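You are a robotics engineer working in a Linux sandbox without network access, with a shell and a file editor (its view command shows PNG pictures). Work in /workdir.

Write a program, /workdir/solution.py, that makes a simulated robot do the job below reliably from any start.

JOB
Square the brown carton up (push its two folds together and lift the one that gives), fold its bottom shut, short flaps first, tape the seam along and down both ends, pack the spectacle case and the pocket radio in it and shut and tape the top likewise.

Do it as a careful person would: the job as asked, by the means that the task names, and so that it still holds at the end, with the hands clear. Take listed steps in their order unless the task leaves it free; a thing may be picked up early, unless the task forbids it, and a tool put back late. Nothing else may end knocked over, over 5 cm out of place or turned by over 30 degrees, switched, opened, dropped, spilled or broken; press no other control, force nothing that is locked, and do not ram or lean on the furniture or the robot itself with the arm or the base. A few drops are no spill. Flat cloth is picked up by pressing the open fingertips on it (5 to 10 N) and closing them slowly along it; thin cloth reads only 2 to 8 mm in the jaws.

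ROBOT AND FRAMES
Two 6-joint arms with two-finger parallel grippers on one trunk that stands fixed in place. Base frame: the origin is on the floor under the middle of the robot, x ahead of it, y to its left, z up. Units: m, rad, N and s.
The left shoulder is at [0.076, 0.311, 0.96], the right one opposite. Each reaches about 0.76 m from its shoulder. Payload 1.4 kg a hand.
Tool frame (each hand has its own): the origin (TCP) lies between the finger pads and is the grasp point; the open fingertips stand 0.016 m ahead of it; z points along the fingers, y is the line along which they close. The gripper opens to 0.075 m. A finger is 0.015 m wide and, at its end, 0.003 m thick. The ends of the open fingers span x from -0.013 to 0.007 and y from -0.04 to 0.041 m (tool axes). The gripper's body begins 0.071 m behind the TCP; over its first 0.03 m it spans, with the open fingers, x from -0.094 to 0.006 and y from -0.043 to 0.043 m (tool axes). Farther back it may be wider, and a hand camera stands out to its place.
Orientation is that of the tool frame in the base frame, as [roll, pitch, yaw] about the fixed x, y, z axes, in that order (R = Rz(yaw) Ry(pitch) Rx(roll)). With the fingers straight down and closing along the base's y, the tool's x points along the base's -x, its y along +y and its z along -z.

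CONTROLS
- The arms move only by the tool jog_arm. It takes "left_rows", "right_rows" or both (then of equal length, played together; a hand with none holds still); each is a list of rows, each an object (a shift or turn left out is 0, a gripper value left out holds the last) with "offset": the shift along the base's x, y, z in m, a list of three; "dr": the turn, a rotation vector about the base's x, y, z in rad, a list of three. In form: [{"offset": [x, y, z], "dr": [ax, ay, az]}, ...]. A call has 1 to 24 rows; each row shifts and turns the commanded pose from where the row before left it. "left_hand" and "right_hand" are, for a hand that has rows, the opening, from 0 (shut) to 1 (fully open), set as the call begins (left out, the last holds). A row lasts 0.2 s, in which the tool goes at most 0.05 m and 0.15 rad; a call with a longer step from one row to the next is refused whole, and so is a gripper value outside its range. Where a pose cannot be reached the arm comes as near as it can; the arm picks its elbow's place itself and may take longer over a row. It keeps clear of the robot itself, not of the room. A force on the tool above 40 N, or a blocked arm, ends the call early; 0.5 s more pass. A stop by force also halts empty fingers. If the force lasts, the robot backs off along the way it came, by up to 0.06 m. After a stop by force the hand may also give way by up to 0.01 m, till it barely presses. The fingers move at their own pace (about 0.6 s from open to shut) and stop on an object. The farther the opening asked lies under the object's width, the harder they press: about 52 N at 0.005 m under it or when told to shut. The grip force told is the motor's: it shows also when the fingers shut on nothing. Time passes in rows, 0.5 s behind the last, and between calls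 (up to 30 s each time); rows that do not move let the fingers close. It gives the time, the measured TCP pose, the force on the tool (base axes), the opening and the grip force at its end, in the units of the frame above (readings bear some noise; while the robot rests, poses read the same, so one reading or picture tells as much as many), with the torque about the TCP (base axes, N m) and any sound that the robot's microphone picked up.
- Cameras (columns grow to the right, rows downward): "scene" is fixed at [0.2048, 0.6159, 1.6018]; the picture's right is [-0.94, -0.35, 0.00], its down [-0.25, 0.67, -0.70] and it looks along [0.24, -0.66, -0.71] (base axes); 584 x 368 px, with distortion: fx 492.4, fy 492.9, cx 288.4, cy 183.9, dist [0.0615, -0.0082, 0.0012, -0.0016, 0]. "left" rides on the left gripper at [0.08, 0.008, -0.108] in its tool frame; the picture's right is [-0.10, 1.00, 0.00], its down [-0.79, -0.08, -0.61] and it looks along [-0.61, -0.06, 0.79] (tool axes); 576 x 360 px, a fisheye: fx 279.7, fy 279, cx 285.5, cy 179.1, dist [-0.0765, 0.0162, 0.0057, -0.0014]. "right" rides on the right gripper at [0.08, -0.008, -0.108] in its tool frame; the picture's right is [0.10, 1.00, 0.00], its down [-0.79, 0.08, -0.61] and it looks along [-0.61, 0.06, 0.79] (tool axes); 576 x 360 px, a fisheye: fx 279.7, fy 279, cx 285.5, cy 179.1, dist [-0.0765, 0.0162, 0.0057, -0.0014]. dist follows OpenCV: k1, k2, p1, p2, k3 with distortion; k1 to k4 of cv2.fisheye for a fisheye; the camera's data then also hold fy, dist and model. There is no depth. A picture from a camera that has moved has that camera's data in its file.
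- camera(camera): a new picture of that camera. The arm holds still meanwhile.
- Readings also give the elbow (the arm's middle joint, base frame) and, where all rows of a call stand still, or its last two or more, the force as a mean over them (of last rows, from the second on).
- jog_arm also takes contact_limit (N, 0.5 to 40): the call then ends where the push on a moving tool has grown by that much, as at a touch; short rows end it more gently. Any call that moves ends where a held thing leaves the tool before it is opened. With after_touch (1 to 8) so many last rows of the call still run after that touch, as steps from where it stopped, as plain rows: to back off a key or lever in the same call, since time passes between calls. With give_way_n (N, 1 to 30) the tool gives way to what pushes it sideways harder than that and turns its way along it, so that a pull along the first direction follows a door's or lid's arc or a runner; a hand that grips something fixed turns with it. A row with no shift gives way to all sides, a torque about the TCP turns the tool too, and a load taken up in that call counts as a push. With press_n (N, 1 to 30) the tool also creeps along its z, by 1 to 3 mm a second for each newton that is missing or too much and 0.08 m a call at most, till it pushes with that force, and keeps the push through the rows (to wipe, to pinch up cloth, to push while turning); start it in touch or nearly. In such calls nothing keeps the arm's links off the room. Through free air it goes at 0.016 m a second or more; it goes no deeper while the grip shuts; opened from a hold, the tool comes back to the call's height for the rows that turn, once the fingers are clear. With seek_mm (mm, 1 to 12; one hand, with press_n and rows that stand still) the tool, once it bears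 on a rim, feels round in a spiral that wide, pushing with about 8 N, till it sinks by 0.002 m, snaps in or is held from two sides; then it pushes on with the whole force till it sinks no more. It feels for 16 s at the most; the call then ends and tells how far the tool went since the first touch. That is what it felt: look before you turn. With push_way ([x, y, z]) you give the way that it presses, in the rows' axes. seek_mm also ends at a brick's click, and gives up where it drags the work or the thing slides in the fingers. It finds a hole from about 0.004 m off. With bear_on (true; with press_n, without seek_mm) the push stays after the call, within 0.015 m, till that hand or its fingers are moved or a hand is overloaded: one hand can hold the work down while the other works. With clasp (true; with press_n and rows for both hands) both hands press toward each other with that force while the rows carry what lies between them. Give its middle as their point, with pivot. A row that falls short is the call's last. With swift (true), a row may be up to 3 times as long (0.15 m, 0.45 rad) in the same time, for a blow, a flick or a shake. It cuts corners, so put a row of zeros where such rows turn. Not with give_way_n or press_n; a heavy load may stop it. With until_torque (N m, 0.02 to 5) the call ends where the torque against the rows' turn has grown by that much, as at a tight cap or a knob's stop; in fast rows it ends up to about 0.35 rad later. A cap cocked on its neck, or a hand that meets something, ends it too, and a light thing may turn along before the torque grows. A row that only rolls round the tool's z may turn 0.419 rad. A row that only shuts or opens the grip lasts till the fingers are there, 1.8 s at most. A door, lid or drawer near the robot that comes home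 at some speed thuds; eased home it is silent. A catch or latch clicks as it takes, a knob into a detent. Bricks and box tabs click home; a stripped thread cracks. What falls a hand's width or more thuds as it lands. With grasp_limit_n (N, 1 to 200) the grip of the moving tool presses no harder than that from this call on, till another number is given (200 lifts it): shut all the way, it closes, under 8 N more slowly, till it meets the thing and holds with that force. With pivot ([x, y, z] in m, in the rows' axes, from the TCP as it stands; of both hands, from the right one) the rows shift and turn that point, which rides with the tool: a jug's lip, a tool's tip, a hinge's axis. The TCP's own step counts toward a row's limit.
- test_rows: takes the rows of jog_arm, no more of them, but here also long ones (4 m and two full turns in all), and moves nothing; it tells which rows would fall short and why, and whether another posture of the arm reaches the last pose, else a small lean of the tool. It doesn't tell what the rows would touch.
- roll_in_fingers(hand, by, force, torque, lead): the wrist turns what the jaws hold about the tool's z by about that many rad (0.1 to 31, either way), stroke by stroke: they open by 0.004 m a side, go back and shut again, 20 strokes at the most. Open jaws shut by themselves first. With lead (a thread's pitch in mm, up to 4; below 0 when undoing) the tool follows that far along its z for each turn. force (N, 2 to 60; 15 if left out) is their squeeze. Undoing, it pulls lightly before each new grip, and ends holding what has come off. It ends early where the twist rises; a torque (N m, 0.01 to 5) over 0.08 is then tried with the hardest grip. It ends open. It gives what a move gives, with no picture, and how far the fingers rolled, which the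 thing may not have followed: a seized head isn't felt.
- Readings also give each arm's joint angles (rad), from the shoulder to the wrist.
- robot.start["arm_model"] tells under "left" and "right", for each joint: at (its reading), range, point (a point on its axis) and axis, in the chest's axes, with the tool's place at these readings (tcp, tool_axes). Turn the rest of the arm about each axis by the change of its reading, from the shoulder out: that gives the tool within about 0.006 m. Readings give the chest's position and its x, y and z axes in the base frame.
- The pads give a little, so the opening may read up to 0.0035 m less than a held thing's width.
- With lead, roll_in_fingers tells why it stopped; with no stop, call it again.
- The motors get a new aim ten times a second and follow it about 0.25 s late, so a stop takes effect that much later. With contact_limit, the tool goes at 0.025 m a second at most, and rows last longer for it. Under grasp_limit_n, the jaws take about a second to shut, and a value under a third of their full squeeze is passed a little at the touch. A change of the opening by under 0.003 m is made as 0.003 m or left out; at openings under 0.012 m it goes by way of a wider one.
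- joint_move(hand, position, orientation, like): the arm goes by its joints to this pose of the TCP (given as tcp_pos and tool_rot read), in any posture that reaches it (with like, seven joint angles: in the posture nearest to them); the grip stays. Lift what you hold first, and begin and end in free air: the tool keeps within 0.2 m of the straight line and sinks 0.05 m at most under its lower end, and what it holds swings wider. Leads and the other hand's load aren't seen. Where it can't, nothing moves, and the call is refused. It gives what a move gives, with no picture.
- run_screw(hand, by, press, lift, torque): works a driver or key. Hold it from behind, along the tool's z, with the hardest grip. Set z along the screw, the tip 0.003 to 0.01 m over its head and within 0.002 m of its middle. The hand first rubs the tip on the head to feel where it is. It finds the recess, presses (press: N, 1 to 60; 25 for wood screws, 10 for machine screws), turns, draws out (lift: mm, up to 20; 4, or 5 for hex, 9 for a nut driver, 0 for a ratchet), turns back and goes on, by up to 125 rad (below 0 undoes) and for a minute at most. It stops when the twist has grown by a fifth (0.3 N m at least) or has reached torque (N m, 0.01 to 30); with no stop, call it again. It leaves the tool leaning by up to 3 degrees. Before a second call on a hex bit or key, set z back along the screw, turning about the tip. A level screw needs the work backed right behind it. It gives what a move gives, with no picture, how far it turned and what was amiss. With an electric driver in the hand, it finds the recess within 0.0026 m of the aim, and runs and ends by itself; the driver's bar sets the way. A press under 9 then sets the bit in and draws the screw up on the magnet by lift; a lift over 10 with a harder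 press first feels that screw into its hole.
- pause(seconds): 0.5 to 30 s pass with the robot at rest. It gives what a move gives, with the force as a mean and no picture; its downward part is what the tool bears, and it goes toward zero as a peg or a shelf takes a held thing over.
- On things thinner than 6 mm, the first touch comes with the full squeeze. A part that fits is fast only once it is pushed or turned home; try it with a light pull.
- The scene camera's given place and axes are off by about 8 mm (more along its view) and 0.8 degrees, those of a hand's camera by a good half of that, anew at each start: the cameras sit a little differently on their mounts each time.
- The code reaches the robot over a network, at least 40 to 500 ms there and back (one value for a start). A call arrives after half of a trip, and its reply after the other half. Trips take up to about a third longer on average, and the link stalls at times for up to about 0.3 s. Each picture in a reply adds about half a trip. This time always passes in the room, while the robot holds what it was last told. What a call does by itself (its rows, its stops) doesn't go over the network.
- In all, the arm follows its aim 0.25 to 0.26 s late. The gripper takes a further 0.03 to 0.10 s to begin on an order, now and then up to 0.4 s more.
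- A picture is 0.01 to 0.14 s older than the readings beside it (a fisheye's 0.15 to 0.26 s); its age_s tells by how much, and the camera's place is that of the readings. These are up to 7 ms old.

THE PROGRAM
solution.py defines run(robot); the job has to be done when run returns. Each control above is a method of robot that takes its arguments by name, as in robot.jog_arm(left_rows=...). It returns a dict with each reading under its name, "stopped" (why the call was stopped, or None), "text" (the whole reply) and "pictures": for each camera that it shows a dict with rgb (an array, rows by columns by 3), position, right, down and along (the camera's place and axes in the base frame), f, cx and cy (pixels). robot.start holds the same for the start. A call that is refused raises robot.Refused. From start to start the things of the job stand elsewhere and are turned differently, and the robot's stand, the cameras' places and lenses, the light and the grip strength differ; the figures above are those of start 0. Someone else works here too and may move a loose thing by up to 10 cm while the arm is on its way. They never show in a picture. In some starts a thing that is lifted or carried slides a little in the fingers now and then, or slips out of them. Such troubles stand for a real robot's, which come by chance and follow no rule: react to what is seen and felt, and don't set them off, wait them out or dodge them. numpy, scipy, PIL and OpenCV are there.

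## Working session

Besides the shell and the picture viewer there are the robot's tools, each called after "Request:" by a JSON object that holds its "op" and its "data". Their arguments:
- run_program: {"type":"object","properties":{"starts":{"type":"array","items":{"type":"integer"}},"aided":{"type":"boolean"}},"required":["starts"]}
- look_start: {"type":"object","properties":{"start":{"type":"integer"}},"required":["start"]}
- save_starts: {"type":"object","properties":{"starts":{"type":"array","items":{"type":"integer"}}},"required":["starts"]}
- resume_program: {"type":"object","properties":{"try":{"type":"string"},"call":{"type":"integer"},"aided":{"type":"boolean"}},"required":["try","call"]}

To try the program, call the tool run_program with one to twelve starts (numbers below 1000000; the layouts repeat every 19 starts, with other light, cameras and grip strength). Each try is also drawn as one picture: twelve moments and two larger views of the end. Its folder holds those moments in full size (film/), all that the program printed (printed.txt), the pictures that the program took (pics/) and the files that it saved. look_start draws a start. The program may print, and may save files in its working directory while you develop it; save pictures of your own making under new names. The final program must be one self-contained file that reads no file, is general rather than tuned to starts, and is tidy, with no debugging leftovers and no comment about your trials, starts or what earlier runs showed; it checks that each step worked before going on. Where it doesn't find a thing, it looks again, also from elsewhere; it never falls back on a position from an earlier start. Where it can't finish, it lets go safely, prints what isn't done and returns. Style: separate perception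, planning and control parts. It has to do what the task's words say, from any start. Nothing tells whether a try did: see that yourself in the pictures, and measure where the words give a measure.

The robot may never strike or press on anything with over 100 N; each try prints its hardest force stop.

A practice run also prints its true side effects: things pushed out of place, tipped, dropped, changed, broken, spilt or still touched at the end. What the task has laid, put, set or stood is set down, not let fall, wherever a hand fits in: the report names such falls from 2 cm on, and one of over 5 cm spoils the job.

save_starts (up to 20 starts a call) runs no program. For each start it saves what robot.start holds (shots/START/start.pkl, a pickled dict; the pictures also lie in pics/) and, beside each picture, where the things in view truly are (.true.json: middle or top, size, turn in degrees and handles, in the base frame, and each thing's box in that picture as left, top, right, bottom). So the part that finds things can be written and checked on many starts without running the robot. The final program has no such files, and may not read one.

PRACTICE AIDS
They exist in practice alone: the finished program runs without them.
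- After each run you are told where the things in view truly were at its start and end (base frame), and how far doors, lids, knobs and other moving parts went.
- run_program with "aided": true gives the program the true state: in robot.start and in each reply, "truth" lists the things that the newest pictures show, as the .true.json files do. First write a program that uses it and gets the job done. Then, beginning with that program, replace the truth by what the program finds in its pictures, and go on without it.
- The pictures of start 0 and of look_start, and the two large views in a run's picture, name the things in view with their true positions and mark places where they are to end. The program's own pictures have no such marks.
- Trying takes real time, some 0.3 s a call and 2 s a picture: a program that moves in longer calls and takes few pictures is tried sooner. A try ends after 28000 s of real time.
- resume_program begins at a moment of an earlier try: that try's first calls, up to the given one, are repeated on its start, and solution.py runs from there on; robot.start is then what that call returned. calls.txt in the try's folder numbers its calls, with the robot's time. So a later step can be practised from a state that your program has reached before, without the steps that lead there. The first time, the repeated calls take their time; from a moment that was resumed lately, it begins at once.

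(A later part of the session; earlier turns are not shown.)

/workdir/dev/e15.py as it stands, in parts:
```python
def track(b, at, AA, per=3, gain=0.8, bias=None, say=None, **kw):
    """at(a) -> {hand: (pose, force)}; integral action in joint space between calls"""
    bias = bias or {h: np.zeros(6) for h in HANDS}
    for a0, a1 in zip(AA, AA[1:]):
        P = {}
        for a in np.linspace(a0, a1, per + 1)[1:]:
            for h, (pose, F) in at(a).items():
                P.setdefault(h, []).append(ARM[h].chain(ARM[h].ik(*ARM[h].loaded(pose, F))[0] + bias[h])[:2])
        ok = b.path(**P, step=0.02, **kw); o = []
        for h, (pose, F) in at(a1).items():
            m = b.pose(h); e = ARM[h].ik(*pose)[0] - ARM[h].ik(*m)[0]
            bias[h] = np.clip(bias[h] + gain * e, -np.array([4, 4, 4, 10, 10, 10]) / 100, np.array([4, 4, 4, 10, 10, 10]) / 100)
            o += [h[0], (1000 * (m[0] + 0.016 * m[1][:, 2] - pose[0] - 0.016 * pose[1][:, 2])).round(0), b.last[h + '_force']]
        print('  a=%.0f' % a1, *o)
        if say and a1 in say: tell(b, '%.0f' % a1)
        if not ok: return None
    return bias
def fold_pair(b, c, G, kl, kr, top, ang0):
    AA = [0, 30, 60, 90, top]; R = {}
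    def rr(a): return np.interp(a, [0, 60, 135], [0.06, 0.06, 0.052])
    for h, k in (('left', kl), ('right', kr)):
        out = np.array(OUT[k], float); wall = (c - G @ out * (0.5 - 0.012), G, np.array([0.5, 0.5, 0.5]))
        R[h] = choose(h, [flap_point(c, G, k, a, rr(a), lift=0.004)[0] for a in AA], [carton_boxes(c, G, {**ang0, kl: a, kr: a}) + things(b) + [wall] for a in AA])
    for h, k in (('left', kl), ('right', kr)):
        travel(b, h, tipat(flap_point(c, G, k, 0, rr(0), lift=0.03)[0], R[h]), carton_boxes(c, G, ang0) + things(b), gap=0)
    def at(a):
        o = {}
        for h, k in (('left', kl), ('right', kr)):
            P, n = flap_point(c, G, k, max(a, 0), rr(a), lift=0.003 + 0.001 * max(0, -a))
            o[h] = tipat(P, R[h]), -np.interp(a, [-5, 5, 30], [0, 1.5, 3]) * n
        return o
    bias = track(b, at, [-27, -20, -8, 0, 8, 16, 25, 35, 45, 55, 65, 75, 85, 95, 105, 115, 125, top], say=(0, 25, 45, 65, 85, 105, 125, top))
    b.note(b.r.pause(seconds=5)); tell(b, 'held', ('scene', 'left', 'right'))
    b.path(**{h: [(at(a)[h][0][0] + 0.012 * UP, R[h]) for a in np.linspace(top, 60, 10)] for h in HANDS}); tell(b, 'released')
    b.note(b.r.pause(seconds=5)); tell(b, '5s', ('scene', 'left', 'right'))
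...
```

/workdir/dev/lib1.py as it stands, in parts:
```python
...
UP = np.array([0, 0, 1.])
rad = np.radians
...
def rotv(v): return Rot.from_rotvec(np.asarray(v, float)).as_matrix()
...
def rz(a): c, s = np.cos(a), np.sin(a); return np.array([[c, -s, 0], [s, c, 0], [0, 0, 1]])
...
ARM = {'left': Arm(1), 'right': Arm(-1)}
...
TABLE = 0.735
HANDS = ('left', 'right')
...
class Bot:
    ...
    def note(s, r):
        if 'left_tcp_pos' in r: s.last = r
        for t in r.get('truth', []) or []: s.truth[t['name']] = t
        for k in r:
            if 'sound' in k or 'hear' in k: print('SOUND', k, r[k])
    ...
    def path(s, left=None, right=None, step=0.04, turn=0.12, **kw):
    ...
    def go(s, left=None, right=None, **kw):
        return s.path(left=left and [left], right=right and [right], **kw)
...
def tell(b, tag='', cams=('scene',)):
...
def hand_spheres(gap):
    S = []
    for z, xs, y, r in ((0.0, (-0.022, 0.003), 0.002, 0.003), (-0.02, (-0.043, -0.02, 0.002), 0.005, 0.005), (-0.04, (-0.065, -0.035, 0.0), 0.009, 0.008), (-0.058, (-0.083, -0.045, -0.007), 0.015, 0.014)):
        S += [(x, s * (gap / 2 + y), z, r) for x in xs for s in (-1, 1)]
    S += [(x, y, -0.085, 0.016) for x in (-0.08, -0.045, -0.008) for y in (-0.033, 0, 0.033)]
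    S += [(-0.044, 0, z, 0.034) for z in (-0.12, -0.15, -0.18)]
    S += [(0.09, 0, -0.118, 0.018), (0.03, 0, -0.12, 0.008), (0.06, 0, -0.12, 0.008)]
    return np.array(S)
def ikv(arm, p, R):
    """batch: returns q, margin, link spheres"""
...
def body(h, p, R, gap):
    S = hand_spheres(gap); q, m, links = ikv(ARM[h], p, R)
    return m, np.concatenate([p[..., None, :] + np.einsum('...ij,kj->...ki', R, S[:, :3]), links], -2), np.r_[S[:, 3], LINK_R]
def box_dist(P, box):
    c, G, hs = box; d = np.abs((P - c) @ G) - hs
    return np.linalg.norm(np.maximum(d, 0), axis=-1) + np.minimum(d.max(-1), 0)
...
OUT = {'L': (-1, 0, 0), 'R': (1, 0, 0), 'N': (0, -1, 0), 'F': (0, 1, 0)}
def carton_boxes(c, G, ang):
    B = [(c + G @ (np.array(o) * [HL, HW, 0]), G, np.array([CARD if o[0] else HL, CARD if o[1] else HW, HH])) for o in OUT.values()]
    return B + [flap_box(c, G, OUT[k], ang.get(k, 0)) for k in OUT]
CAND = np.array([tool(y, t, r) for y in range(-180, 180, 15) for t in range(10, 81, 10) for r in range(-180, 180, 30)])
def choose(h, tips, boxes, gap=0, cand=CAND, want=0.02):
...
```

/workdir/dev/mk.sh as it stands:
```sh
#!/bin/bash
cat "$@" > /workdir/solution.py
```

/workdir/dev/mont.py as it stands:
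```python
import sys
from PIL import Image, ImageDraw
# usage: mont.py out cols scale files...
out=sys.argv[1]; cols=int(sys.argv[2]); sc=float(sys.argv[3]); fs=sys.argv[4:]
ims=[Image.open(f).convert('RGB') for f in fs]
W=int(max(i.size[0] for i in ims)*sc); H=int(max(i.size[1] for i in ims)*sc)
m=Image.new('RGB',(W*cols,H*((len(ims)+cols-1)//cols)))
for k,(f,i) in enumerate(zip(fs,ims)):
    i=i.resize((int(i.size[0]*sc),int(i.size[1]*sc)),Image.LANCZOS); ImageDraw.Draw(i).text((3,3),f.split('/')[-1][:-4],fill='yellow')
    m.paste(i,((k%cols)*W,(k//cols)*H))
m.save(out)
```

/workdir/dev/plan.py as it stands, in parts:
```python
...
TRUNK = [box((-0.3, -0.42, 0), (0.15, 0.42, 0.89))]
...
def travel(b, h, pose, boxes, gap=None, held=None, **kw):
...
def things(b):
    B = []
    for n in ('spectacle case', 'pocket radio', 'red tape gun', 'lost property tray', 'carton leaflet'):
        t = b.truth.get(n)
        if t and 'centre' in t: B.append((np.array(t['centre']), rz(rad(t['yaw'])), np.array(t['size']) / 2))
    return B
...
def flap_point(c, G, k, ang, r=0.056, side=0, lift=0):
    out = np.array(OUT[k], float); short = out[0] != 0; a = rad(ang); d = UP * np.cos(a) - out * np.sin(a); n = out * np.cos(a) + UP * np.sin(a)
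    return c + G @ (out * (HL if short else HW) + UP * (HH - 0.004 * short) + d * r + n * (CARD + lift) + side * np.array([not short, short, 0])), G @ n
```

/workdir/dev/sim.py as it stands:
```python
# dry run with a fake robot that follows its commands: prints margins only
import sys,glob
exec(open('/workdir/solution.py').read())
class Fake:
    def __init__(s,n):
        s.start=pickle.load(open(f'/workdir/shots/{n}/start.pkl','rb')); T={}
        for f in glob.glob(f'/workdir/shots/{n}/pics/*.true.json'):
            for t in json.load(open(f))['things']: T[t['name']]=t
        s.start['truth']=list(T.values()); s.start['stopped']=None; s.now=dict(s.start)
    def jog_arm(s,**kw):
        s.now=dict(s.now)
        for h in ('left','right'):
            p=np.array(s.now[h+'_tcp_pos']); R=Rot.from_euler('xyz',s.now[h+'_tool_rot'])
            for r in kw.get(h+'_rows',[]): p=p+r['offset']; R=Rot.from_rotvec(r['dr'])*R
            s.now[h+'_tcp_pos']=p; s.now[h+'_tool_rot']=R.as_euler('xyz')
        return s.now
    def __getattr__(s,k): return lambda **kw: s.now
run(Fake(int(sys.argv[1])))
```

```bash
cd /workdir/dev; cat >> plan.py <<'E'
def tipat(P, R): return P - R @ np.array([-0.003, 0, 0.016]), R
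def rotvs(V): return Rot.from_rotvec(V.reshape(-1, 3)).as_matrix().reshape(V.shape + (3,))
def cem(score, x0, sigma, n=120, rounds=10, seed=0):
    rng = np.random.default_rng(seed); mu, sg = np.array(x0, float), np.array(sigma, float); best = (-9e9, mu)
    for _ in range(rounds):
        X = mu + sg * rng.normal(size=(n, len(mu))); X[0] = best[1]; s = score(X); k = np.argsort(-s)[:n // 8]
        best = (s[k[0]], X[k[0]]); mu, sg = X[k].mean(0), 0.7 * X[k].std(0) + 0.3 * sg
    return best
def fit(h, P, R, boxes, gap=0, want=0.02, tip=(-0.003, 0, 0.016)):
    """P (K,3), R (N,K,3,3): per key, joint margin and clearance scores"""
    m, X, rr = body(h, P - R @ np.array(tip), R, gap); depth = np.r_[0.016 - hand_spheres(gap)[:, 2], np.ones(5)]
    d = np.stack([np.min([box_dist(X[:, k], x) for x in bx] + [X[:, k, :, 2] - TABLE, box_dist(X[:, k], TRUNK[0]) + np.r_[np.zeros(len(rr) - 2), 1, 1]], 0) for k, bx in enumerate(boxes)], 1)
    return m, ((d - rr) / np.minimum(want, 0.25 * depth)).min(-1)
def choose2(h, P, boxes, gap=0, cand=CAND, tip=(-0.003, 0, 0.016), cost=0.15):
    P = np.array(P); K = len(P); T = np.linspace(-1, 1, K)[:, None]
    ok = np.min([ikv(ARM[h], p - cand @ np.array(tip), cand)[1] for p in P], 0) > -0.1; C = cand[ok]
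    m, c = fit(h, P, np.repeat(C[:, None], K, 1), boxes, gap, tip=tip); s = np.minimum(m / 0.35, c); s = s.min(1) + s.mean(1); out = []
    for _ in range(3):
        R0 = C[np.argmax(s)]; s[np.einsum('nij,ij->n', C, R0) > 2.2] = -9
        def make(X): return rotvs(X[:, None, 3:] * T) @ rotvs(X[:, None, :3]) @ R0
        def score(X):
            m, c = fit(h, P, make(X), boxes, gap, tip=tip); v = np.minimum(np.minimum(m / 0.35, c), 1.2)
            return v.min(1) + 0.1 * v.mean(1) - cost * np.linalg.norm(X[:, 3:], axis=1)
        v, x = cem(score, np.zeros(6), [0.2] * 3 + [0.12] * 3, n=64, rounds=8); out.append((v, x, R0))
    v, x, R0 = max(out, key=lambda o: o[0])
    def R(t): return rotv(x[3:] * (2 * np.clip(t, 0, 1) - 1)) @ rotv(x[:3]) @ R0
    m, c = fit(h, P, np.array([[R(t) for t in np.linspace(0, 1, K)]]), boxes, gap, tip=tip)
    print('choose', h, 'margin', m[0].round(2), 'clear', c[0].round(1), 'z', R(0)[:, 2].round(2), R(1)[:, 2].round(2), 'x', R(0)[:, 0].round(2), R(1)[:, 0].round(2))
    return R
E
cat lib1.py lib2.py plan.py > /tmp/l.py; cat > /tmp/t.py <<'E'
exec(open('/tmp/l.py').read())
import time
for c,psi in (((0.42,-0.10),-61),((0.42,-0.10),-90),((0.42,-0.22),-61),((0.42,-0.22),-90)):
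  for side in (0,0.03):
    print(c,psi,side); C=np.array([*c,0.856]); G=rz(rad(psi)); AA=np.linspace(0,135,5); t=time.time()
    def rr(a): return np.interp(a, [0, 60, 135], [0.06, 0.06, 0.052])
    for h,k in (('left','L'),('right','R')):
        out = np.array(OUT[k], float); wall = (C - G @ out * (0.5 - 0.012), G, np.array([0.5, 0.5, 0.5]))
        choose2(h,[flap_point(C, G, k, a, rr(a), side=side, lift=0.004)[0] for a in AA],[carton_boxes(C, G, {'L': a, 'R': a}) + [wall] for a in AA])
print(time.time()-t)
E
python /tmp/t.py
```

```text
(0.42, -0.1) -61 0
choose left margin [0.96 0.89 0.81 0.73 0.66] clear [2.  2.3 1.3 0.6 0.5] z [ 0.65 -0.3  -0.7 ] [ 0.57  0.04 -0.82] x [-0.74 -0.47 -0.48] [-0.68 -0.54 -0.5 ]
choose right margin [0.17 0.31 0.44 0.51 0.51] clear [2.2 1.  0.2 0.1 0. ] z [ 0.05  0.79 -0.61] [-0.02  0.52 -0.85] x [-0.89 -0.25 -0.39] [-0.91 -0.36 -0.2 ]
(0.42, -0.1) -61 0.03
choose left margin [0.39 0.4  0.4  0.39 0.37] clear [1.5 2.2 1.1 0.7 0.6] z [ 0.21 -0.54 -0.82] [ 0.14 -0.32 -0.94] x [ 0.78  0.59 -0.2 ] [ 0.8   0.59 -0.08]
choose right margin [0.3  0.33 0.36 0.35 0.28] clear [ 2.1  1.   0.3  0.  -0. ] z [ 0.08  0.92 -0.39] [-0.17  0.57 -0.81] x [-0.07 -0.39 -0.92] [ 0.2  -0.78 -0.59]
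(0.42, -0.1) -90 0
choose left margin [0.77 0.77 0.81 0.89 0.99] clear [1.4 2.6 1.3 0.6 0.5] z [ 0.16 -0.6  -0.78] [ 0.34 -0.33 -0.88] x [-0.88  0.27 -0.39] [-0.8   0.38 -0.45]
choose right margin [0.85 0.92 1.02 0.97 0.88] clear [1.1 2.3 1.2 0.7 0.6] z [ 0.45  0.35 -0.82] [ 0.51  0.17 -0.84] x [-0.89  0.07 -0.46] [-0.86  0.12 -0.5 ]
(0.42, -0.1) -90 0.03
choose left margin [1.09 1.14 1.13 1.15 1.23] clear [1.9 2.7 1.2 0.4 0.5] z [ 0.36 -0.66 -0.66] [ 0.53 -0.31 -0.79] x [-0.62  0.37 -0.7 ] [-0.67  0.42 -0.61]
choose right margin [0.62 0.82 1.03 1.02 0.89] clear [1.3 2.3 0.9 0.5 0.4] z [ 0.27  0.56 -0.79] [ 0.55  0.32 -0.78] x [-0.62 -0.53 -0.58] [-0.72 -0.3  -0.63]
(0.42, -0.22) -61 0
choose left margin [0.55 0.53 0.47 0.26 0.18] clear [1.9 2.3 1.2 0.7 0.6] z [ 0.68 -0.31 -0.66] [ 0.55  0.06 -0.83] x [-0.65 -0.68 -0.35] [-0.67 -0.57 -0.48]
choose right margin [0.08 0.12 0.17 0.15 0.03] clear [ 0.5 -0.2 -0.4 -0.6 -0.6] z [ 0.23  0.86 -0.46] [-0.04  0.87 -0.49] x [-0.05  0.48  0.88] [-0.11  0.48  0.87]
(0.42, -0.22) -61 0.03
choose left margin [0.59 0.58 0.39 0.29 0.32] clear [2.  2.3 1.3 0.8 0.6] z [ 0.16 -0.63 -0.76] [ 0.15 -0.32 -0.94] x [ 0.78  0.55 -0.29] [ 0.8   0.59 -0.08]
choose right margin [-0.08  0.    0.08  0.08 -0.04] clear [ 1.3  0.3 -0.1 -0.6 -0.6] z [ 0.17  0.87 -0.46] [-0.08  0.82 -0.57] x [-0.3   0.49  0.82] [-0.4   0.5   0.77]
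(0.42, -0.22) -90 0
choose left margin [0.84 0.55 0.38 0.36 0.45] clear [1.5 2.2 1.2 0.6 0.6] z [ 0.47 -0.44 -0.76] [ 0.51 -0.21 -0.83] x [-0.87 -0.07 -0.5 ] [-0.86 -0.17 -0.49]
choose right margin [0.68 0.79 0.94 0.92 0.84] clear [1.1 1.2 1.  0.7 0.6] z [ 0.45  0.35 -0.82] [ 0.51  0.17 -0.84] x [-0.89  0.07 -0.46] [-0.86  0.12 -0.5 ]
(0.42, -0.22) -90 0.03
choose left margin [0.97 0.63 0.41 0.34 0.38] clear [1.9 2.4 1.1 0.4 0.4] z [ 0.51 -0.57 -0.65] [ 0.51 -0.34 -0.79] x [-0.64  0.25 -0.72] [-0.64  0.46 -0.61]
choose right margin [0.44 0.71 0.9  0.99 0.92] clear [1.8 1.9 1.2 0.4 0.4] z [ 0.37  0.69 -0.62] [ 0.5   0.34 -0.8 ] x [-0.45 -0.45 -0.77] [-0.63 -0.49 -0.6 ]
0.6910693645477295
```

```bash
cd /workdir/dev; python - <<'E'
s=open('e15.py').read()
s=s.replace("AA = [0, 30, 60, 90, top]; R = {}","AA = np.linspace(0, top, 5); R = {}")
s=s.replace("R[h] = choose(h,","R[h] = choose2(h,")
s=s.replace("lift=0.03)[0], R[h])","lift=0.03)[0], R[h](0))").replace("tipat(P, R[h]),","tipat(P, R[h](a / top)),").replace("0.012 * UP, R[h])","0.012 * UP, R[h](a / top))")
open('e15.py','w').write(s)
E
./mk.sh lib1.py lib2.py plan.py e15.py; python sim.py 11 | grep -a -i -E "margin|error|route"
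```

```text
choose left margin [0.97 0.89 0.81 0.74 0.66] clear [2.  2.3 1.3 0.6 0.5] z [ 0.65 -0.3  -0.7 ] [ 0.57  0.04 -0.82] x [-0.74 -0.47 -0.48] [-0.68 -0.54 -0.5 ]
choose right margin [0.08 0.25 0.39 0.48 0.49] clear [2.2 1.1 0.2 0.  0. ] z [ 0.02  0.77 -0.64] [-0.02  0.52 -0.85] x [-0.88 -0.3  -0.38] [-0.91 -0.37 -0.2 ]
LOW MARGIN {'right': -0.06}
LOW MARGIN {'left': 0.88, 'right': -0.05}
```

Request:
{"op": "resume_program", "data": {"try": "029_start11", "call": 47, "aided": true}}

```text
start 11: the program ran to its end; ended at 144 s after 38 calls; force stops 0; side effects: none; picture: runs/030_start11/film.png
truly, at the start (base frame, m): brown carton middle [0.494, -0.051, 0.737], turned -87.0 degrees; spectacle case middle [0.577, 0.24, 0.757], turned 114.0 degrees; brown carton inside top [0.455, -0.053, 0.813], turned -87.0 degrees; pocket radio middle [0.546, 0.316, 0.77], turned -160.0 degrees; brown carton back bottom flap middle [0.418, -0.205, 0.746], turned to 0.0 degrees (shut 90.0, open 0.0); red tape gun middle [0.56, -0.484, 0.764], turned 4.0 degrees; brown carton back wall middle [0.502, -0.201, 0.746], turned to 178.0 degrees (shut 90.0, open 0.0); brown carton back top flap middle [0.586, -0.197, 0.746], turned to 0.0 degrees (shut 90.0, open 0.0)
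truly, at the end (base frame, m): brown carton middle [0.353, -0.135, 0.856], turned -61.0 degrees; spectacle case middle [0.577, 0.24, 0.757], turned 114.0 degrees; brown carton inside top [0.42, -0.098, 0.896], turned -61.0 degrees; pocket radio middle [0.546, 0.316, 0.77], turned -160.0 degrees; brown carton right bottom flap middle [0.459, -0.165, 0.905], turned to 79.0 degrees (shut 90.0, open 0.0); brown carton left bottom flap middle [0.384, -0.035, 0.91], turned to 72.7 degrees (shut 90.0, open 0.0); brown carton front bottom flap middle [0.353, -0.135, 0.94], turned to 0.3 degrees (shut 90.0, open 0.0); brown carton right wall middle [0.476, -0.198, 0.856], turned to 87.5 degrees (shut 90.0, open 0.0); brown carton back bottom flap middle [0.491, -0.066, 0.94], turned to -0.7 degrees (shut 90.0, open 0.0); brown carton left wall middle [0.367, -0.003, 0.856], turned to 87.5 degrees (shut 90.0, open 0.0); brown carton back wall middle [0.49, -0.066, 0.856], turned to 92.5 degrees (shut 90.0, open 0.0); brown carton right top flap middle [0.476, -0.198, 0.777], turned to -0.1 degrees (shut 90.0, open 0.0); brown carton left top flap middle [0.368, -0.003, 0.777], turned to 1.1 degrees (shut 90.0, open 0.0); brown carton front top flap middle [0.354, -0.135, 0.773], turned to 0.9 degrees (shut 90.0, open 0.0); brown carton back top flap middle [0.49, -0.066, 0.773], turned to 0.4 degrees (shut 90.0, open 0.0); red tape gun middle [0.56, -0.484, 0.764], turned 4.0 degrees
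truly, parts that move: brown carton back bottom flap turns from 90 (shut) to 0 (open) degrees: 0 at the start, -11.3 to 0 on the way, -0.7 at the end; brown carton back wall turns from 90 (shut) to 0 (open) degrees: 178 at the start, 89.1 to 178 on the way, 92.5 at the end; brown carton back top flap turns from 90 (shut) to 0 (open) degrees: 0 at the start, 0 to 0.6 on the way, 0.4 at the end; brown carton right wall turns from 90 (shut) to 0 (open) degrees: 90.9 at the start, 87.2 to 90.9 on the way, 87.5 at the end; brown carton left wall turns from 90 (shut) to 0 (open) degrees: 90.9 at the start, 87.2 to 90.9 on the way, 87.5 at the end; brown carton right top flap turns from 90 (shut) to 0 (open) degrees: -0.1 at the start, -0.1 to -0.1 on the way, -0.1 at the end; brown carton left bottom flap turns from 90 (shut) to 0 (open) degrees: -0 at the start, -0 to 121.7 on the way, 72.7 at the end; brown carton right bottom flap turns from 90 (shut) to 0 (open) degrees: -0.1 at the start, -0.1 to 132 on the way, 79 at the end
l [-1.  4.  3.] [-1.2, 3.6, -1.5] r [-1.  2. -3.] [2.5, -0.7, 0.9]
LOW MARGIN {'left': 0.92, 'right': -0.02}
  a=-8 l [-1.  0.  0.] [-1.2, 0.6, -0.8] r [ 0.  0. -4.] [2.5, -0.7, 0.9]
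  a=0 l [ 1. -1.  4.] [-2.2, 2.5, -1.0] r [-1.  2.  0.] [1.9, -0.3, 0.0]
[0] t=103 c=[0.353, -0.135, 0.856] yaw=-61.0 tilt=90 lw=88 F [-2.2, 2.5, -1.0] [1.9, -0.3, 0.0]
  a=8 l [0. 0. 1.] [-1.9, 4.1, 0.1] r [ 2. -0.  0.] [6.3, -3.5, 0.2]
  a=16 l [-1.  3. -1.] [-4.9, 6.1, 0.6] r [ 3. -4. -1.] [0.9, -2.4, 0.0]
  a=25 l [-1.  3. -1.] [-3.0, 4.5, 0.8] r [ 6. -7.  0.] [2.9, -5.2, 2.3]
[25] t=108 c=[0.354, -0.135, 0.856] yaw=-61.0 tilt=90 lbf=22 rbf=15 lw=87 F [-3.0, 4.5, 0.8] [2.9, -5.2, 2.3]
  a=35 l [-1.  2. -3.] [-1.5, 3.6, 4.3] r [ 3. -2. -2.] [4.7, -4.0, 2.1]
  a=45 l [-1.  2. -4.] [-3.0, 6.2, 0.8] r [ 2. -1. -3.] [9.1, -4.6, 2.7]
[45] t=111 c=[0.353, -0.135, 0.856] yaw=-61.0 tilt=90 lbf=47 rbf=46 lw=88 F [-3.0, 6.2, 0.8] [9.1, -4.6, 2.7]
  a=55 l [-3.  4. -3.] [-3.0, 5.0, 2.1] r [ 0. -0. -2.] [-0.5, -3.6, 3.0]
  a=65 l [-2.  2. -4.] [-2.9, 4.3, 3.1] r [-1.  0.  3.] [5.5, -4.0, 2.5]
[65] t=114 c=[0.353, -0.135, 0.856] yaw=-61.0 tilt=90 lbf=70 rbf=64 lw=88 F [-2.9, 4.3, 3.1] [5.5, -4.0, 2.5]
  a=75 l [ 1. -2.  0.] [-2.4, 3.6, 2.1] r [-1.  1.  2.] [3.5, -2.1, 2.1]
  a=85 l [ 2. -2.  2.] [-1.0, 1.9, 4.2] r [-1.  2.  1.] [2.1, -0.4, 3.5]
[85] t=118 c=[0.353, -0.135, 0.856] yaw=-61.0 tilt=90 rbf=85 lbf=86 lw=88 F [-1.0, 1.9, 4.2] [2.1, -0.4, 3.5]
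  a=95 l [ 1. -3.  2.] [-0.9, 0.9, 3.1] r [-1.  2.  1.] [0.2, -1.0, 3.0]
  a=105 l [ 1. -3.  2.] [-0.9, 1.3, 2.9] r [-1.  0.  3.] [-3.4, -0.2, 1.2]
[105] t=121 c=[0.353, -0.135, 0.856] yaw=-61.0 tilt=90 rbf=101 lbf=105 lw=88 F [-0.9, 1.3, 2.9] [-3.4, -0.2, 1.2]
  a=115 l [ 1. -4.  1.] [-1.5, 2.1, 2.0] r [-3.  1.  1.] [-0.9, -0.1, 3.2]
  a=125 l [ 3. -5.  5.] [3.3, -3.5, 3.9] r [-3.  1. -1.] [-1.3, 0.6, 2.5]
[125] t=124 c=[0.353, -0.135, 0.856] yaw=-61.0 tilt=90 rbf=122 lbf=118 lw=88 F [3.3, -3.5, 3.9] [-1.3, 0.6, 2.5]
  a=135 l [ 2. -6. 10.] [1.4, -1.9, 4.6] r [-3.  1. -2.] [-6.6, 1.3, 0.6]
[135] t=126 c=[0.352, -0.135, 0.856] yaw=-61.0 tilt=90 rbf=132 lbf=121 lw=88 F [1.4, -1.9, 4.6] [-6.6, 1.3, 0.6]
[held] t=132 c=[0.352, -0.135, 0.856] yaw=-61.0 tilt=90 rbf=132 lbf=122 lw=88 F [1.6, -1.1, 5.2] [-2.1, 1.3, 0.1]
[released] t=136 c=[0.353, -0.135, 0.856] yaw=-61.0 tilt=90 rbf=79 lbf=73 lw=88 F [1.5, -1.6, 1.1] [-5.1, 0.9, -1.9]
[5s] t=142 c=[0.353, -0.135, 0.856] yaw=-61.0 tilt=90 rbf=79 lbf=73 lw=88 F [0.1, -0.7, -0.3] [-0.1, 0.6, -0.6]
```

```bash
cd /workdir/dev; grep -n "camera" ../runs/030_start11/calls.txt | tail -4; python - <<'E'
s=open('e15.py').read()
s=s[:s.index('def fold_pair')]
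open('plan.py','a').write(s)
E
cat > e16.py <<'E'
def fold_long(b, c, G, top=92, off=0.018):
    AA = np.linspace(0, top, 4); R = {}; ang0 = {'L': 75, 'R': 79}; job = (('left', 'N', -off), ('right', 'F', off))
    def rr(a): return 0.06
    for h, k, side in job:
        wall = (c - G[:, 0] * np.sign(side) * (0.5 - 0.005), G, np.array([0.5, 0.5, 0.5]))
        R[h] = choose2(h, [flap_point(c, G, k, a, rr(a), side, lift=0.004)[0] for a in AA], [carton_boxes(c, G, {**ang0, 'N': a, 'F': a}) + things(b) + [wall] for a in AA])
    b.go(*[(b.cmd[h][0] + 0.04 * UP, b.cmd[h][1]) for h in HANDS])
    for h, k, side in job:
        travel(b, h, tipat(flap_point(c, G, k, 0, rr(0), side, lift=0.03)[0], R[h](0)), carton_boxes(c, G, ang0) + things(b), gap=0)
    def at(a):
        o = {}
        for h, k, side in job:
            P, n = flap_point(c, G, k, max(a, 0), rr(a), side, lift=0.003 + 0.001 * max(0, -a))
            o[h] = tipat(P, R[h](a / top)), -np.interp(a, [-5, 5, 30], [0, 2, 4.5]) * n
        return o
    bias = track(b, at, [-27, -20, -8, 0, 8, 16, 25, 35, 45, 55, 65, 75, 85, top], say=(0, 16, 25, 35, 45, 65, 85, top))
    b.note(b.r.pause(seconds=8)); tell(b, 'held', ('scene', 'left', 'right'))
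    b.path(**{h: [(at(a)[h][0][0] + 0.012 * UP, R[h](a / top)) for a in np.linspace(top, 30, 10)] for h in HANDS}); tell(b, 'released')
    b.note(b.r.pause(seconds=5)); tell(b, '5s', ('scene', 'left', 'right'))
def run(robot):
    b = Bot(robot); tell(b)
    c, G = np.array([0.4215, -0.101, 0.856]), rz(rad(-61))
    fold_long(b, c, G)
E
./mk.sh lib1.py lib2.py plan.py e16.py; python sim.py 11 | grep -a -i -E "margin|error|route"; cd ..; python dev/mont.py pics/m.png 3 1.0 $(ls runs/030_start11/pics/*.png | tail -7)
```

```text
81:81 136.4 s camera
83:83 142.5 s camera
84:84 142.9 s camera
85:85 143.3 s camera
choose left margin [0.83 0.86 0.89 0.88] clear [1.1 1.1 1.1 1.1] z [ 0.44 -0.44 -0.78] [ 0.38 -0.42 -0.82] x [-0.88 -0.38 -0.28] [-0.88 -0.43 -0.18]
choose right margin [-0.03 -0.01 -0.01 -0.03] clear [ 0.1 -0.1  0.2 -0.1] z [-0.1   0.63 -0.77] [-0.33  0.34 -0.88] x [0.37 0.74 0.56] [0.39 0.9  0.2 ]
LOW MARGIN {'right': -0.06}
LOW MARGIN {'left': 0.78, 'right': -0.05}
LOW MARGIN {'left': 0.8, 'right': -0.05}
LOW MARGIN {'left': 0.82, 'right': -0.04}
LOW MARGIN {'left': 0.84, 'right': -0.03}
LOW MARGIN {'left': 0.85, 'right': -0.02}
LOW MARGIN {'left': 0.86, 'right': -0.01}
LOW MARGIN {'left': 0.87, 'right': -0.01}
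LOW MARGIN {'left': 0.87, 'right': -0.01}
LOW MARGIN {'left': 0.88, 'right': -0.01}
LOW MARGIN {'left': 0.89, 'right': -0.01}
LOW MARGIN {'left': 0.89, 'right': -0.02}
LOW MARGIN {'left': 0.88, 'right': -0.03}
LOW MARGIN {'left': 0.88, 'right': -0.03}
LOW MARGIN {'left': 0.87, 'right': -0.04}
```

View /workdir/pics/m.png

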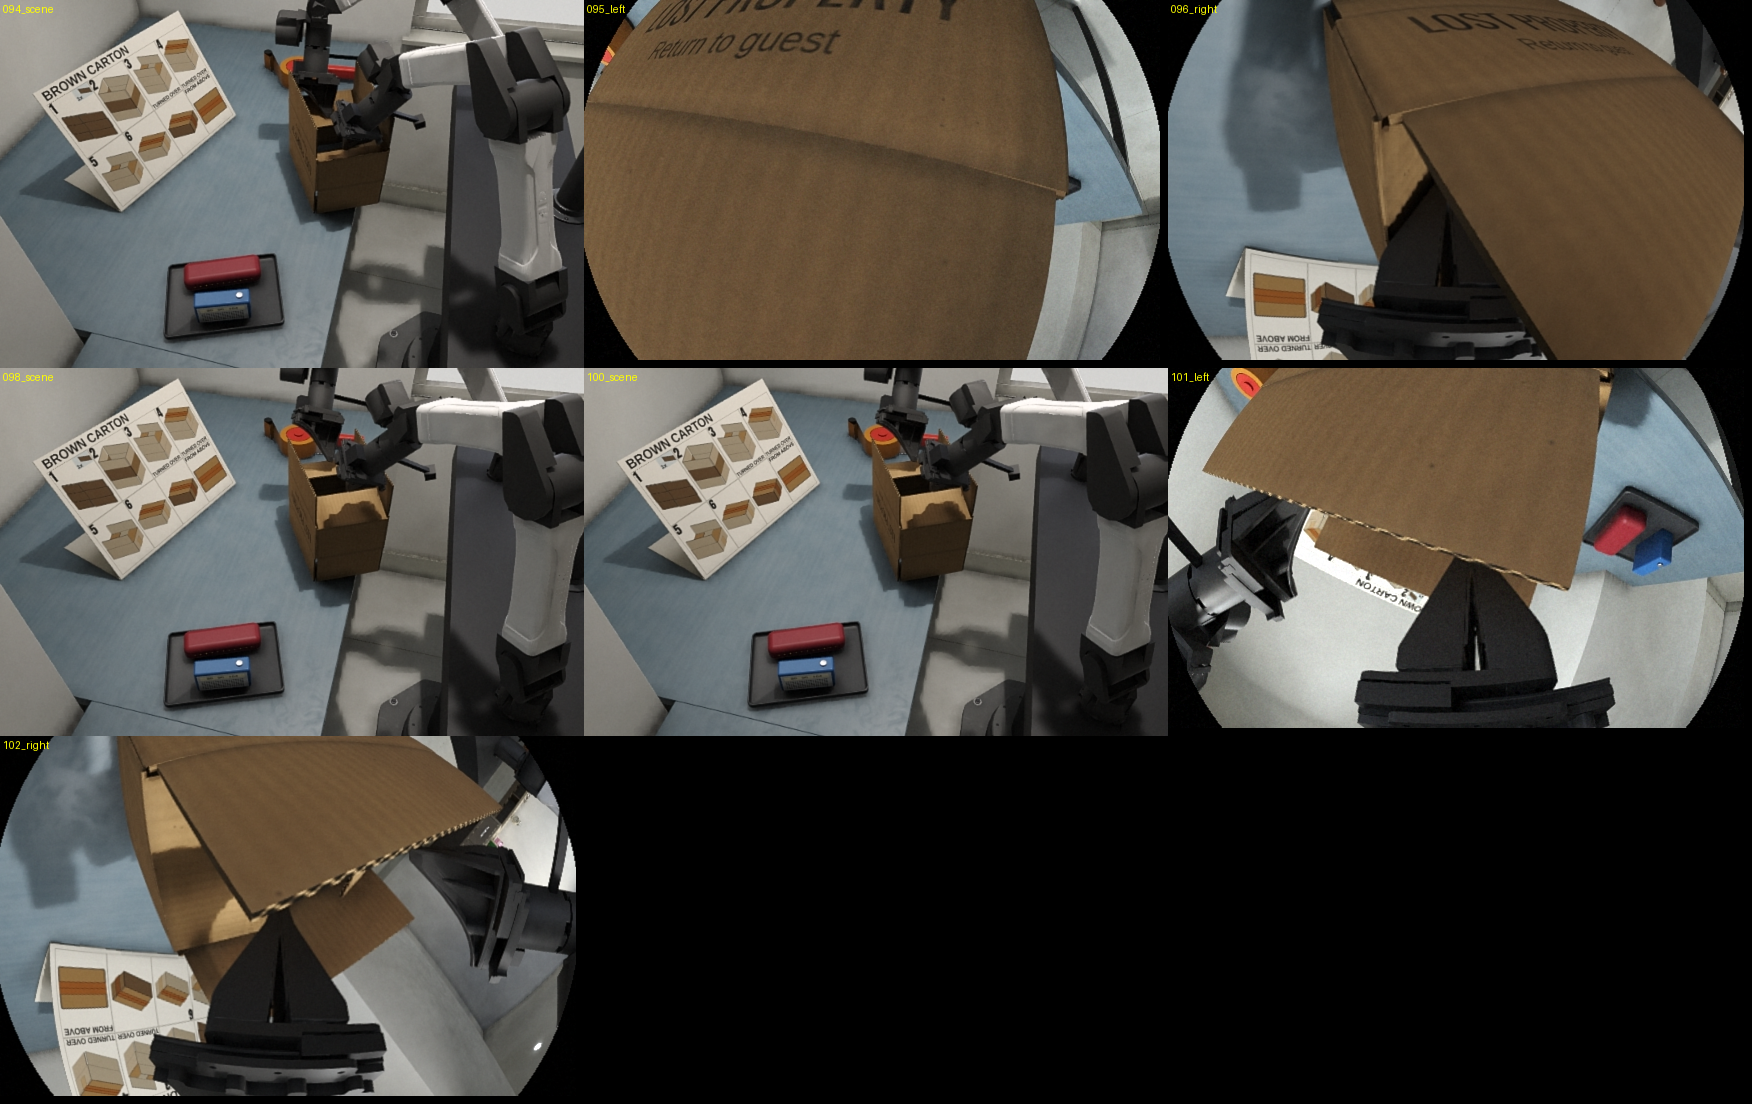

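```bash
cd /workdir/dev; cat lib1.py lib2.py plan.py > /tmp/l.py; cat > /tmp/t.py <<'E'
exec(open('/tmp/l.py').read())
for c,psi in (((0.42,-0.10),-61),((0.42,-0.10),-90),((0.42,-0.22),-61),((0.42,-0.22),-90)):
  for job in ((('left','F',-0.018),('right','N',0.018)),(('left','N',-0.018),('right','F',0.018))):
    print(c,psi,job); C=np.array([*c,0.856]); G=rz(rad(psi)); AA=np.linspace(0,90,4)
    for h,k,side in job:
        wall = (C - G[:, 0] * np.sign(side) * (0.5 - 0.005), G, np.array([0.5, 0.5, 0.5]))
        choose2(h,[flap_point(C, G, k, a, 0.06, side=side, lift=0.004)[0] for a in AA],[carton_boxes(C, G, {'L': 80, 'R': 80,'N':a,'F':a}) + [wall] for a in AA])
E
python /tmp/t.py | cut -c1-150
```

```text
(0.42, -0.1) -61 (('left', 'F', -0.018), ('right', 'N', 0.018))
choose left margin [0.43 0.49 0.54 0.57] clear [1.1 1.2 1.3 1.3] z [ 0.13 -0.63 -0.76] [ 0.14 -0.65 -0.74] x [ 0.74  0.57 -0.35] [ 0.74  0.57 -0.36]
choose right margin [0.12 0.13 0.18 0.26] clear [0.3 0.4 0.5 0.5] z [-0.19  0.81 -0.55] [-0.2   0.73 -0.65] x [-0.78 -0.47 -0.42] [-0.74 -0.55 -0.38]
(0.42, -0.1) -61 (('left', 'N', -0.018), ('right', 'F', 0.018))
choose left margin [0.75 0.92 1.09 1.06] clear [1.3 1.5 1.4 1.2] z [ 0.88 -0.35 -0.32] [ 0.64 -0.34 -0.69] x [-0.35 -0.03 -0.94] [-0.77 -0.33 -0.55]
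choose right margin [0.   0.03 0.04 0.03] clear [ 0.1 -0.   0.   0.2] z [-0.13  0.63 -0.76] [-0.27  0.4  -0.87] x [0.36 0.75 0.56] [0.36 0.89 0.3 ]
(0.42, -0.1) -90 (('left', 'F', -0.018), ('right', 'N', 0.018))
choose left margin [0.17 0.23 0.27 0.29] clear [0.5 0.9 1.1 0.6] z [-0.1  -0.74 -0.67] [ 0.06 -0.76 -0.65] x [ 0.83  0.31 -0.46] [ 0.9   0.33 -0.3 ]
choose right margin [0.8  0.79 0.83 0.91] clear [1.1 1.1 1.2 1.3] z [ 0.2   0.6  -0.77] [ 0.18  0.61 -0.77] x [-0.93 -0.12 -0.34] [-0.95 -0.09 -0.29]
(0.42, -0.1) -90 (('left', 'N', -0.018), ('right', 'F', 0.018))
choose left margin [0.82 1.01 1.16 1.27] clear [1.3 1.4 1.4 1.2] z [ 0.58 -0.69 -0.43] [ 0.38 -0.62 -0.69] x [-0.44  0.19 -0.88] [-0.85  0.06 -0.53]
choose right margin [0.08 0.09 0.09 0.08] clear [0.2 0.3 0.3 0.2] z [-0.11  0.75 -0.66] [-0.16  0.75 -0.65] x [ 0.48 -0.54 -0.69] [ 0.46 -0.52 -0.72]
(0.42, -0.22) -61 (('left', 'F', -0.018), ('right', 'N', 0.018))
choose left margin [0.3  0.41 0.55 0.62] clear [0.9 0.9 1.7 1.3] z [ 0.2  -0.67 -0.72] [ 0.22 -0.66 -0.72] x [ 0.77  0.56 -0.31] [ 0.81  0.54 -0.24]
choose right margin [-0.13 -0.08  0.02  0.12] clear [-0.4 -0.5 -0.4 -0.6] z [ 0.07  0.96 -0.27] [ 0.04  0.95 -0.31] x [0.5  0.2  0.84] [0.49 0.25 0.84
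(0.42, -0.22) -61 (('left', 'N', -0.018), ('right', 'F', 0.018))
choose left margin [0.68 0.69 0.61 0.56] clear [1.3 1.5 1.4 1.2] z [ 0.88 -0.35 -0.32] [ 0.64 -0.34 -0.69] x [-0.35 -0.03 -0.94] [-0.77 -0.33 -0.55]
choose right margin [-0.17 -0.22 -0.2  -0.16] clear [-0.7 -0.4 -0.7 -0.7] z [-0.07  0.94 -0.35] [-0.25  0.83 -0.5 ] x [0.56 0.33 0.76] [0.57 0.54 0.62
(0.42, -0.22) -90 (('left', 'F', -0.018), ('right', 'N', 0.018))
choose left margin [0.09 0.22 0.27 0.32] clear [0.3 0.6 1.1 0.7] z [ 0.   -0.79 -0.61] [-0.02 -0.77 -0.64] x [ 0.97  0.16 -0.2 ] [ 0.93  0.22 -0.29]
choose right margin [0.47 0.51 0.6  0.72] clear [1.1 1.2 1.2 1.3] z [ 0.2   0.61 -0.77] [ 0.23  0.58 -0.78] x [-0.93 -0.14 -0.35] [-0.95 -0.05 -0.31]
(0.42, -0.22) -90 (('left', 'N', -0.018), ('right', 'F', 0.018))
choose left margin [0.44 0.41 0.48 0.63] clear [1.1 1.1 1.5 1.4] z [ 0.22 -0.58 -0.78] [ 0.37 -0.61 -0.7 ] x [-0.94  0.09 -0.33] [-0.89 -0.01 -0.46]
choose right margin [0.47 0.31 0.21 0.13] clear [0.  0.1 0.4 0.5] z [ 0.31  0.35 -0.89] [-0.12  0.41 -0.9 ] x [-0.95  0.17 -0.26] [-0.98  0.07  0.16]
```

```bash
cd /workdir/dev; sed -i "s/(('left', 'N', -off), ('right', 'F', off))/(('left', 'F', -off), ('right', 'N', off))/" e16.py; ./mk.sh lib1.py lib2.py plan.py e16.py; python sim.py 11 | grep -a -i -E "margin|error|route"
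```

```text
choose left margin [0.4  0.41 0.41 0.38] clear [1.1 1.1 1.1 1.1] z [ 0.14 -0.61 -0.78] [ 0.16 -0.54 -0.82] x [ 0.76  0.57 -0.31] [ 0.84  0.51 -0.17]
choose right margin [0.12 0.16 0.23 0.34] clear [0.3 0.4 0.6 0.6] z [-0.18  0.83 -0.52] [-0.16  0.78 -0.6 ] x [-0.74 -0.46 -0.48] [-0.77 -0.48 -0.42]
```

Request:
{"op": "resume_program", "data": {"try": "030_start11", "call": 85, "aided": true}}

```text
start 11: the program ran to its end; ended at 191 s after 28 calls; force stops 0; side effects: carton back bottom is still touched; carton front bottom is still touched; picture: runs/031_start11/film.png
truly, at the start (base frame, m): brown carton middle [0.494, -0.051, 0.737], turned -87.0 degrees; spectacle case middle [0.577, 0.24, 0.757], turned 114.0 degrees; brown carton inside top [0.455, -0.053, 0.813], turned -87.0 degrees; pocket radio middle [0.546, 0.316, 0.77], turned -160.0 degrees; brown carton back bottom flap middle [0.418, -0.205, 0.746], turned to 0.0 degrees (shut 90.0, open 0.0); red tape gun middle [0.56, -0.484, 0.764], turned 4.0 degrees; brown carton back wall middle [0.502, -0.201, 0.746], turned to 178.0 degrees (shut 90.0, open 0.0); brown carton back top flap middle [0.586, -0.197, 0.746], turned to 0.0 degrees (shut 90.0, open 0.0)
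truly, at the end (base frame, m): brown carton middle [0.368, -0.132, 0.856], turned -53.0 degrees; spectacle case middle [0.577, 0.24, 0.757], turned 114.0 degrees; brown carton inside top [0.429, -0.086, 0.896], turned -53.0 degrees; pocket radio middle [0.546, 0.316, 0.77], turned -160.0 degrees; brown carton front bottom flap middle [0.372, -0.128, 0.94], turned to 8.5 degrees (shut 90.0, open 0.0); brown carton back bottom flap middle [0.485, -0.046, 0.939], turned to 11.9 degrees (shut 90.0, open 0.0); brown carton left bottom flap middle [0.385, -0.026, 0.908], turned to 74.4 degrees (shut 90.0, open 0.0); brown carton right bottom flap middle [0.474, -0.146, 0.906], turned to 79.0 degrees (shut 90.0, open 0.0); brown carton back wall middle [0.492, -0.041, 0.856], turned to 90.6 degrees (shut 90.0, open 0.0); brown carton right wall middle [0.497, -0.176, 0.856], turned to 89.4 degrees (shut 90.0, open 0.0); brown carton left wall middle [0.363, 0.003, 0.856], turned to 89.4 degrees (shut 90.0, open 0.0); brown carton front top flap middle [0.369, -0.131, 0.773], turned to 2.6 degrees (shut 90.0, open 0.0); brown carton back top flap middle [0.492, -0.041, 0.773], turned to -0.6 degrees (shut 90.0, open 0.0); brown carton right top flap middle [0.497, -0.176, 0.777], turned to -0.1 degrees (shut 90.0, open 0.0); brown carton left top flap middle [0.363, 0.003, 0.777], turned to 1.1 degrees (shut 90.0, open 0.0); lost property tray middle [0.562, 0.277, 0.742], turned 112.0 degrees
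truly, parts that move: brown carton back bottom flap turns from 90 (shut) to 0 (open) degrees: 0 at the start, -0.7 to 12.2 on the way, 11.9 at the end; brown carton back wall turns from 90 (shut) to 0 (open) degrees: 178 at the start, 90.5 to 178 on the way, 90.6 at the end; brown carton back top flap turns from 90 (shut) to 0 (open) degrees: 0 at the start, -0.6 to 6.9 on the way, -0.6 at the end; brown carton left bottom flap turns from 90 (shut) to 0 (open) degrees: -0 at the start, -0 to 121.7 on the way, 74.4 at the end; brown carton front bottom flap turns from 90 (shut) to 0 (open) degrees: 0.3 at the start, 0.3 to 9 on the way, 8.5 at the end; brown carton left wall turns from 90 (shut) to 0 (open) degrees: 87.6 at the start, 87.2 to 89.4 on the way, 89.4 at the end; brown carton right bottom flap turns from 90 (shut) to 0 (open) degrees: -0.1 at the start, -0.1 to 132 on the way, 79 at the end; brown carton right wall turns from 90 (shut) to 0 (open) degrees: 87.6 at the start, 87.2 to 89.4 on the way, 89.4 at the end
[] t=143 c=[0.353, -0.135, 0.856] yaw=-61.0 tilt=90 rbf=79 lbf=73 lw=88 F [0.8, -0.2, -0.1] [-0.4, 0.0, -0.8]
choose left margin [0.4  0.41 0.41 0.38] clear [1.1 1.1 1.1 1.1] z [ 0.14 -0.61 -0.78] [ 0.16 -0.54 -0.82] x [ 0.76  0.57 -0.31] [ 0.84  0.51 -0.17]
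choose right margin [0.12 0.16 0.23 0.34] clear [0.3 0.4 0.6 0.6] z [-0.18  0.83 -0.52] [-0.16  0.78 -0.6 ] x [-0.74 -0.46 -0.48] [-0.77 -0.48 -0.42]
  a=-20 l [ 1.  2. -4.] [-4.2, 1.3, -1.4] r [-0. -4.  2.] [-1.5, 0.2, 0.1]
  a=-8 l [3. 2. 3.] [3.6, -0.4, 1.3] r [-1. -1.  1.] [0.6, -1.0, 0.5]
  a=0 l [5. 4. 3.] [2.6, 1.1, 1.2] r [-1. -2.  1.] [0.1, -3.5, 0.6]
[0] t=159 c=[0.356, -0.134, 0.857] yaw=-61.0 tilt=90 fbf=5 kbf=6 lbf=73 rbf=79 lw=89 F [2.6, 1.1, 1.2] [0.1, -3.5, 0.6]
  a=8 l [4. 7. 2.] [5.0, 3.0, 3.3] r [-1. -3.  0.] [-4.8, -4.8, 0.6]
  a=16 l [11. 13.  3.] [7.7, 5.5, 5.8] r [-4. -7.  1.] [-3.1, -8.6, 2.0]
[16] t=162 c=[0.361, -0.135, 0.856] yaw=-58.0 tilt=90 fbf=8 kbf=11 lbf=73 rbf=79 lw=89 F [7.7, 5.5, 5.8] [-3.1, -8.6, 2.0]
  a=25 l [20. 19.  6.] [8.8, 10.9, 4.1] r [-8. -9.  4.] [-10.6, -11.0, 5.0]
[25] t=164 c=[0.365, -0.134, 0.856] yaw=-57.0 tilt=90 fbf=8 kbf=12 lbf=73 rbf=79 lw=89 ktf=3 F [8.8, 10.9, 4.1] [-10.6, -11.0, 5.0]
  a=35 l [31. 25. 10.] [8.0, 14.0, 7.7] r [-13. -10.   8.] [-10.2, -15.2, 8.0]
[35] t=166 c=[0.368, -0.132, 0.856] yaw=-57.0 tilt=90 fbf=9 kbf=12 lbf=74 rbf=79 lw=89 ftf=-4 ktf=5 F [8.0, 14.0, 7.7] [-10.2, -15.2, 8.0]
  a=45 l [40. 30. 15.] [10.5, 13.2, 9.4] r [-19. -13.  14.] [-10.5, -17.6, 13.4]
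[45] t=168 c=[0.37, -0.131, 0.856] yaw=-57.0 tilt=90 fbf=9 kbf=12 lbf=74 rbf=79 lw=89 ftf=-6 ktf=7 F [10.5, 13.2, 9.4] [-10.5, -17.6, 13.4]
STOP stopped in row 3 (left hand): the arm was blocked (hand on something outside); the command []
  a=55 l [62. 44. 31.] [-0.3, 2.5, 1.5] r [-34. -17.  29.] [1.3, -2.5, 3.5]
[held] t=179 c=[0.369, -0.129, 0.856] yaw=-57.0 tilt=90 fbf=4 kbf=4 rbf=79 lbf=73 lw=88 F [0.6, 2.1, 0.4] [0.0, -3.0, 3.2]
[released] t=183 c=[0.368, -0.132, 0.856] yaw=-53.0 tilt=90 fbf=8 kbf=12 lbf=74 rbf=79 lw=89 ftf=3 F [2.4, 7.1, 0.2] [-1.7, -6.2, 2.9]
[5s] t=189 c=[0.368, -0.132, 0.856] yaw=-53.0 tilt=90 fbf=8 kbf=12 lbf=74 rbf=79 lw=89 ftf=3 F [2.5, 6.1, 0.7] [-1.6, -5.0, 3.9]
```

```bash
cd /workdir/dev; cat > e17.py <<'E'
def run(robot):
    b = Bot(robot); tell(b)
    c, G = np.array([0.4215, -0.101, 0.856]), rz(rad(-61)); R = {}; top = {'left': 160, 'right': 133}; job = (('left', 'L'), ('right', 'R'))
    def rr(a): return 0.056
    def ang(h, t): return 65 + (top[h] - 65) * t
    T = np.linspace(0, 1, 4)
    for h, k in job:
        out = np.array(OUT[k], float); wall = (c - G @ out * (0.5 - 0.012), G, np.array([0.5, 0.5, 0.5]))
        R[h] = choose2(h, [flap_point(c, G, k, ang(h, t), rr(0), lift=0.004)[0] for t in T], [carton_boxes(c, G, {'L': ang('left', t), 'R': ang('right', t)}) + things(b) + [wall] for t in T])
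    def at(t):
        o = {}
        for h, k in job:
            P, n = flap_point(c, G, k, ang(h, t), rr(0), lift=0.003)
            o[h] = tipat(P, R[h](t)), -np.interp(t, [0.1, 0.7], [0, 3.5]) * n
        return o
    b.go(*[at(0)[h][0] for h in HANDS])
    for end, hold in ((1, 0.5), (1, 0.5), (1, 25)):
        track(b, at, [0, 0.25, 0.5, 0.7, 0.85, 0.95, 1], say=(0.85, 1)); b.note(b.r.pause(seconds=hold)); tell(b, 'held')
        b.path(**{h: [at(t)[h][0] for t in np.linspace(0.9, 0, 8)] for h in HANDS}); tell(b, 'released')
    b.note(b.r.pause(seconds=20)); tell(b, '20s')
E
sed -i "s/print('  a=%.0f' % a1, \*o)/VERB and print('  a=%.2f' % a1, *o)/; s/tell(b, '%.0f' % a1)/tell(b, '%.2f' % a1)/" plan.py; echo "VERB = False" >> plan.py
./mk.sh lib1.py lib2.py plan.py e17.py; python sim.py 11 | grep -a -i -E "margin|error|route"
```

```text
choose left margin [0.36 0.25 0.14 0.04] clear [ 1.7  0.7  0.1 -0. ] z [-0.12 -0.62 -0.77] [-0.34 -0.26 -0.9 ] x [ 0.75  0.45 -0.48] [ 0.83  0.37 -0.42]
choose right margin [0.39 0.5  0.56 0.59] clear [1.1 0.6 0.3 0.2] z [-0.01  0.78 -0.62] [ 0.02  0.54 -0.84] x [-0.97 -0.17 -0.2 ] [-0.95 -0.25 -0.19]
```

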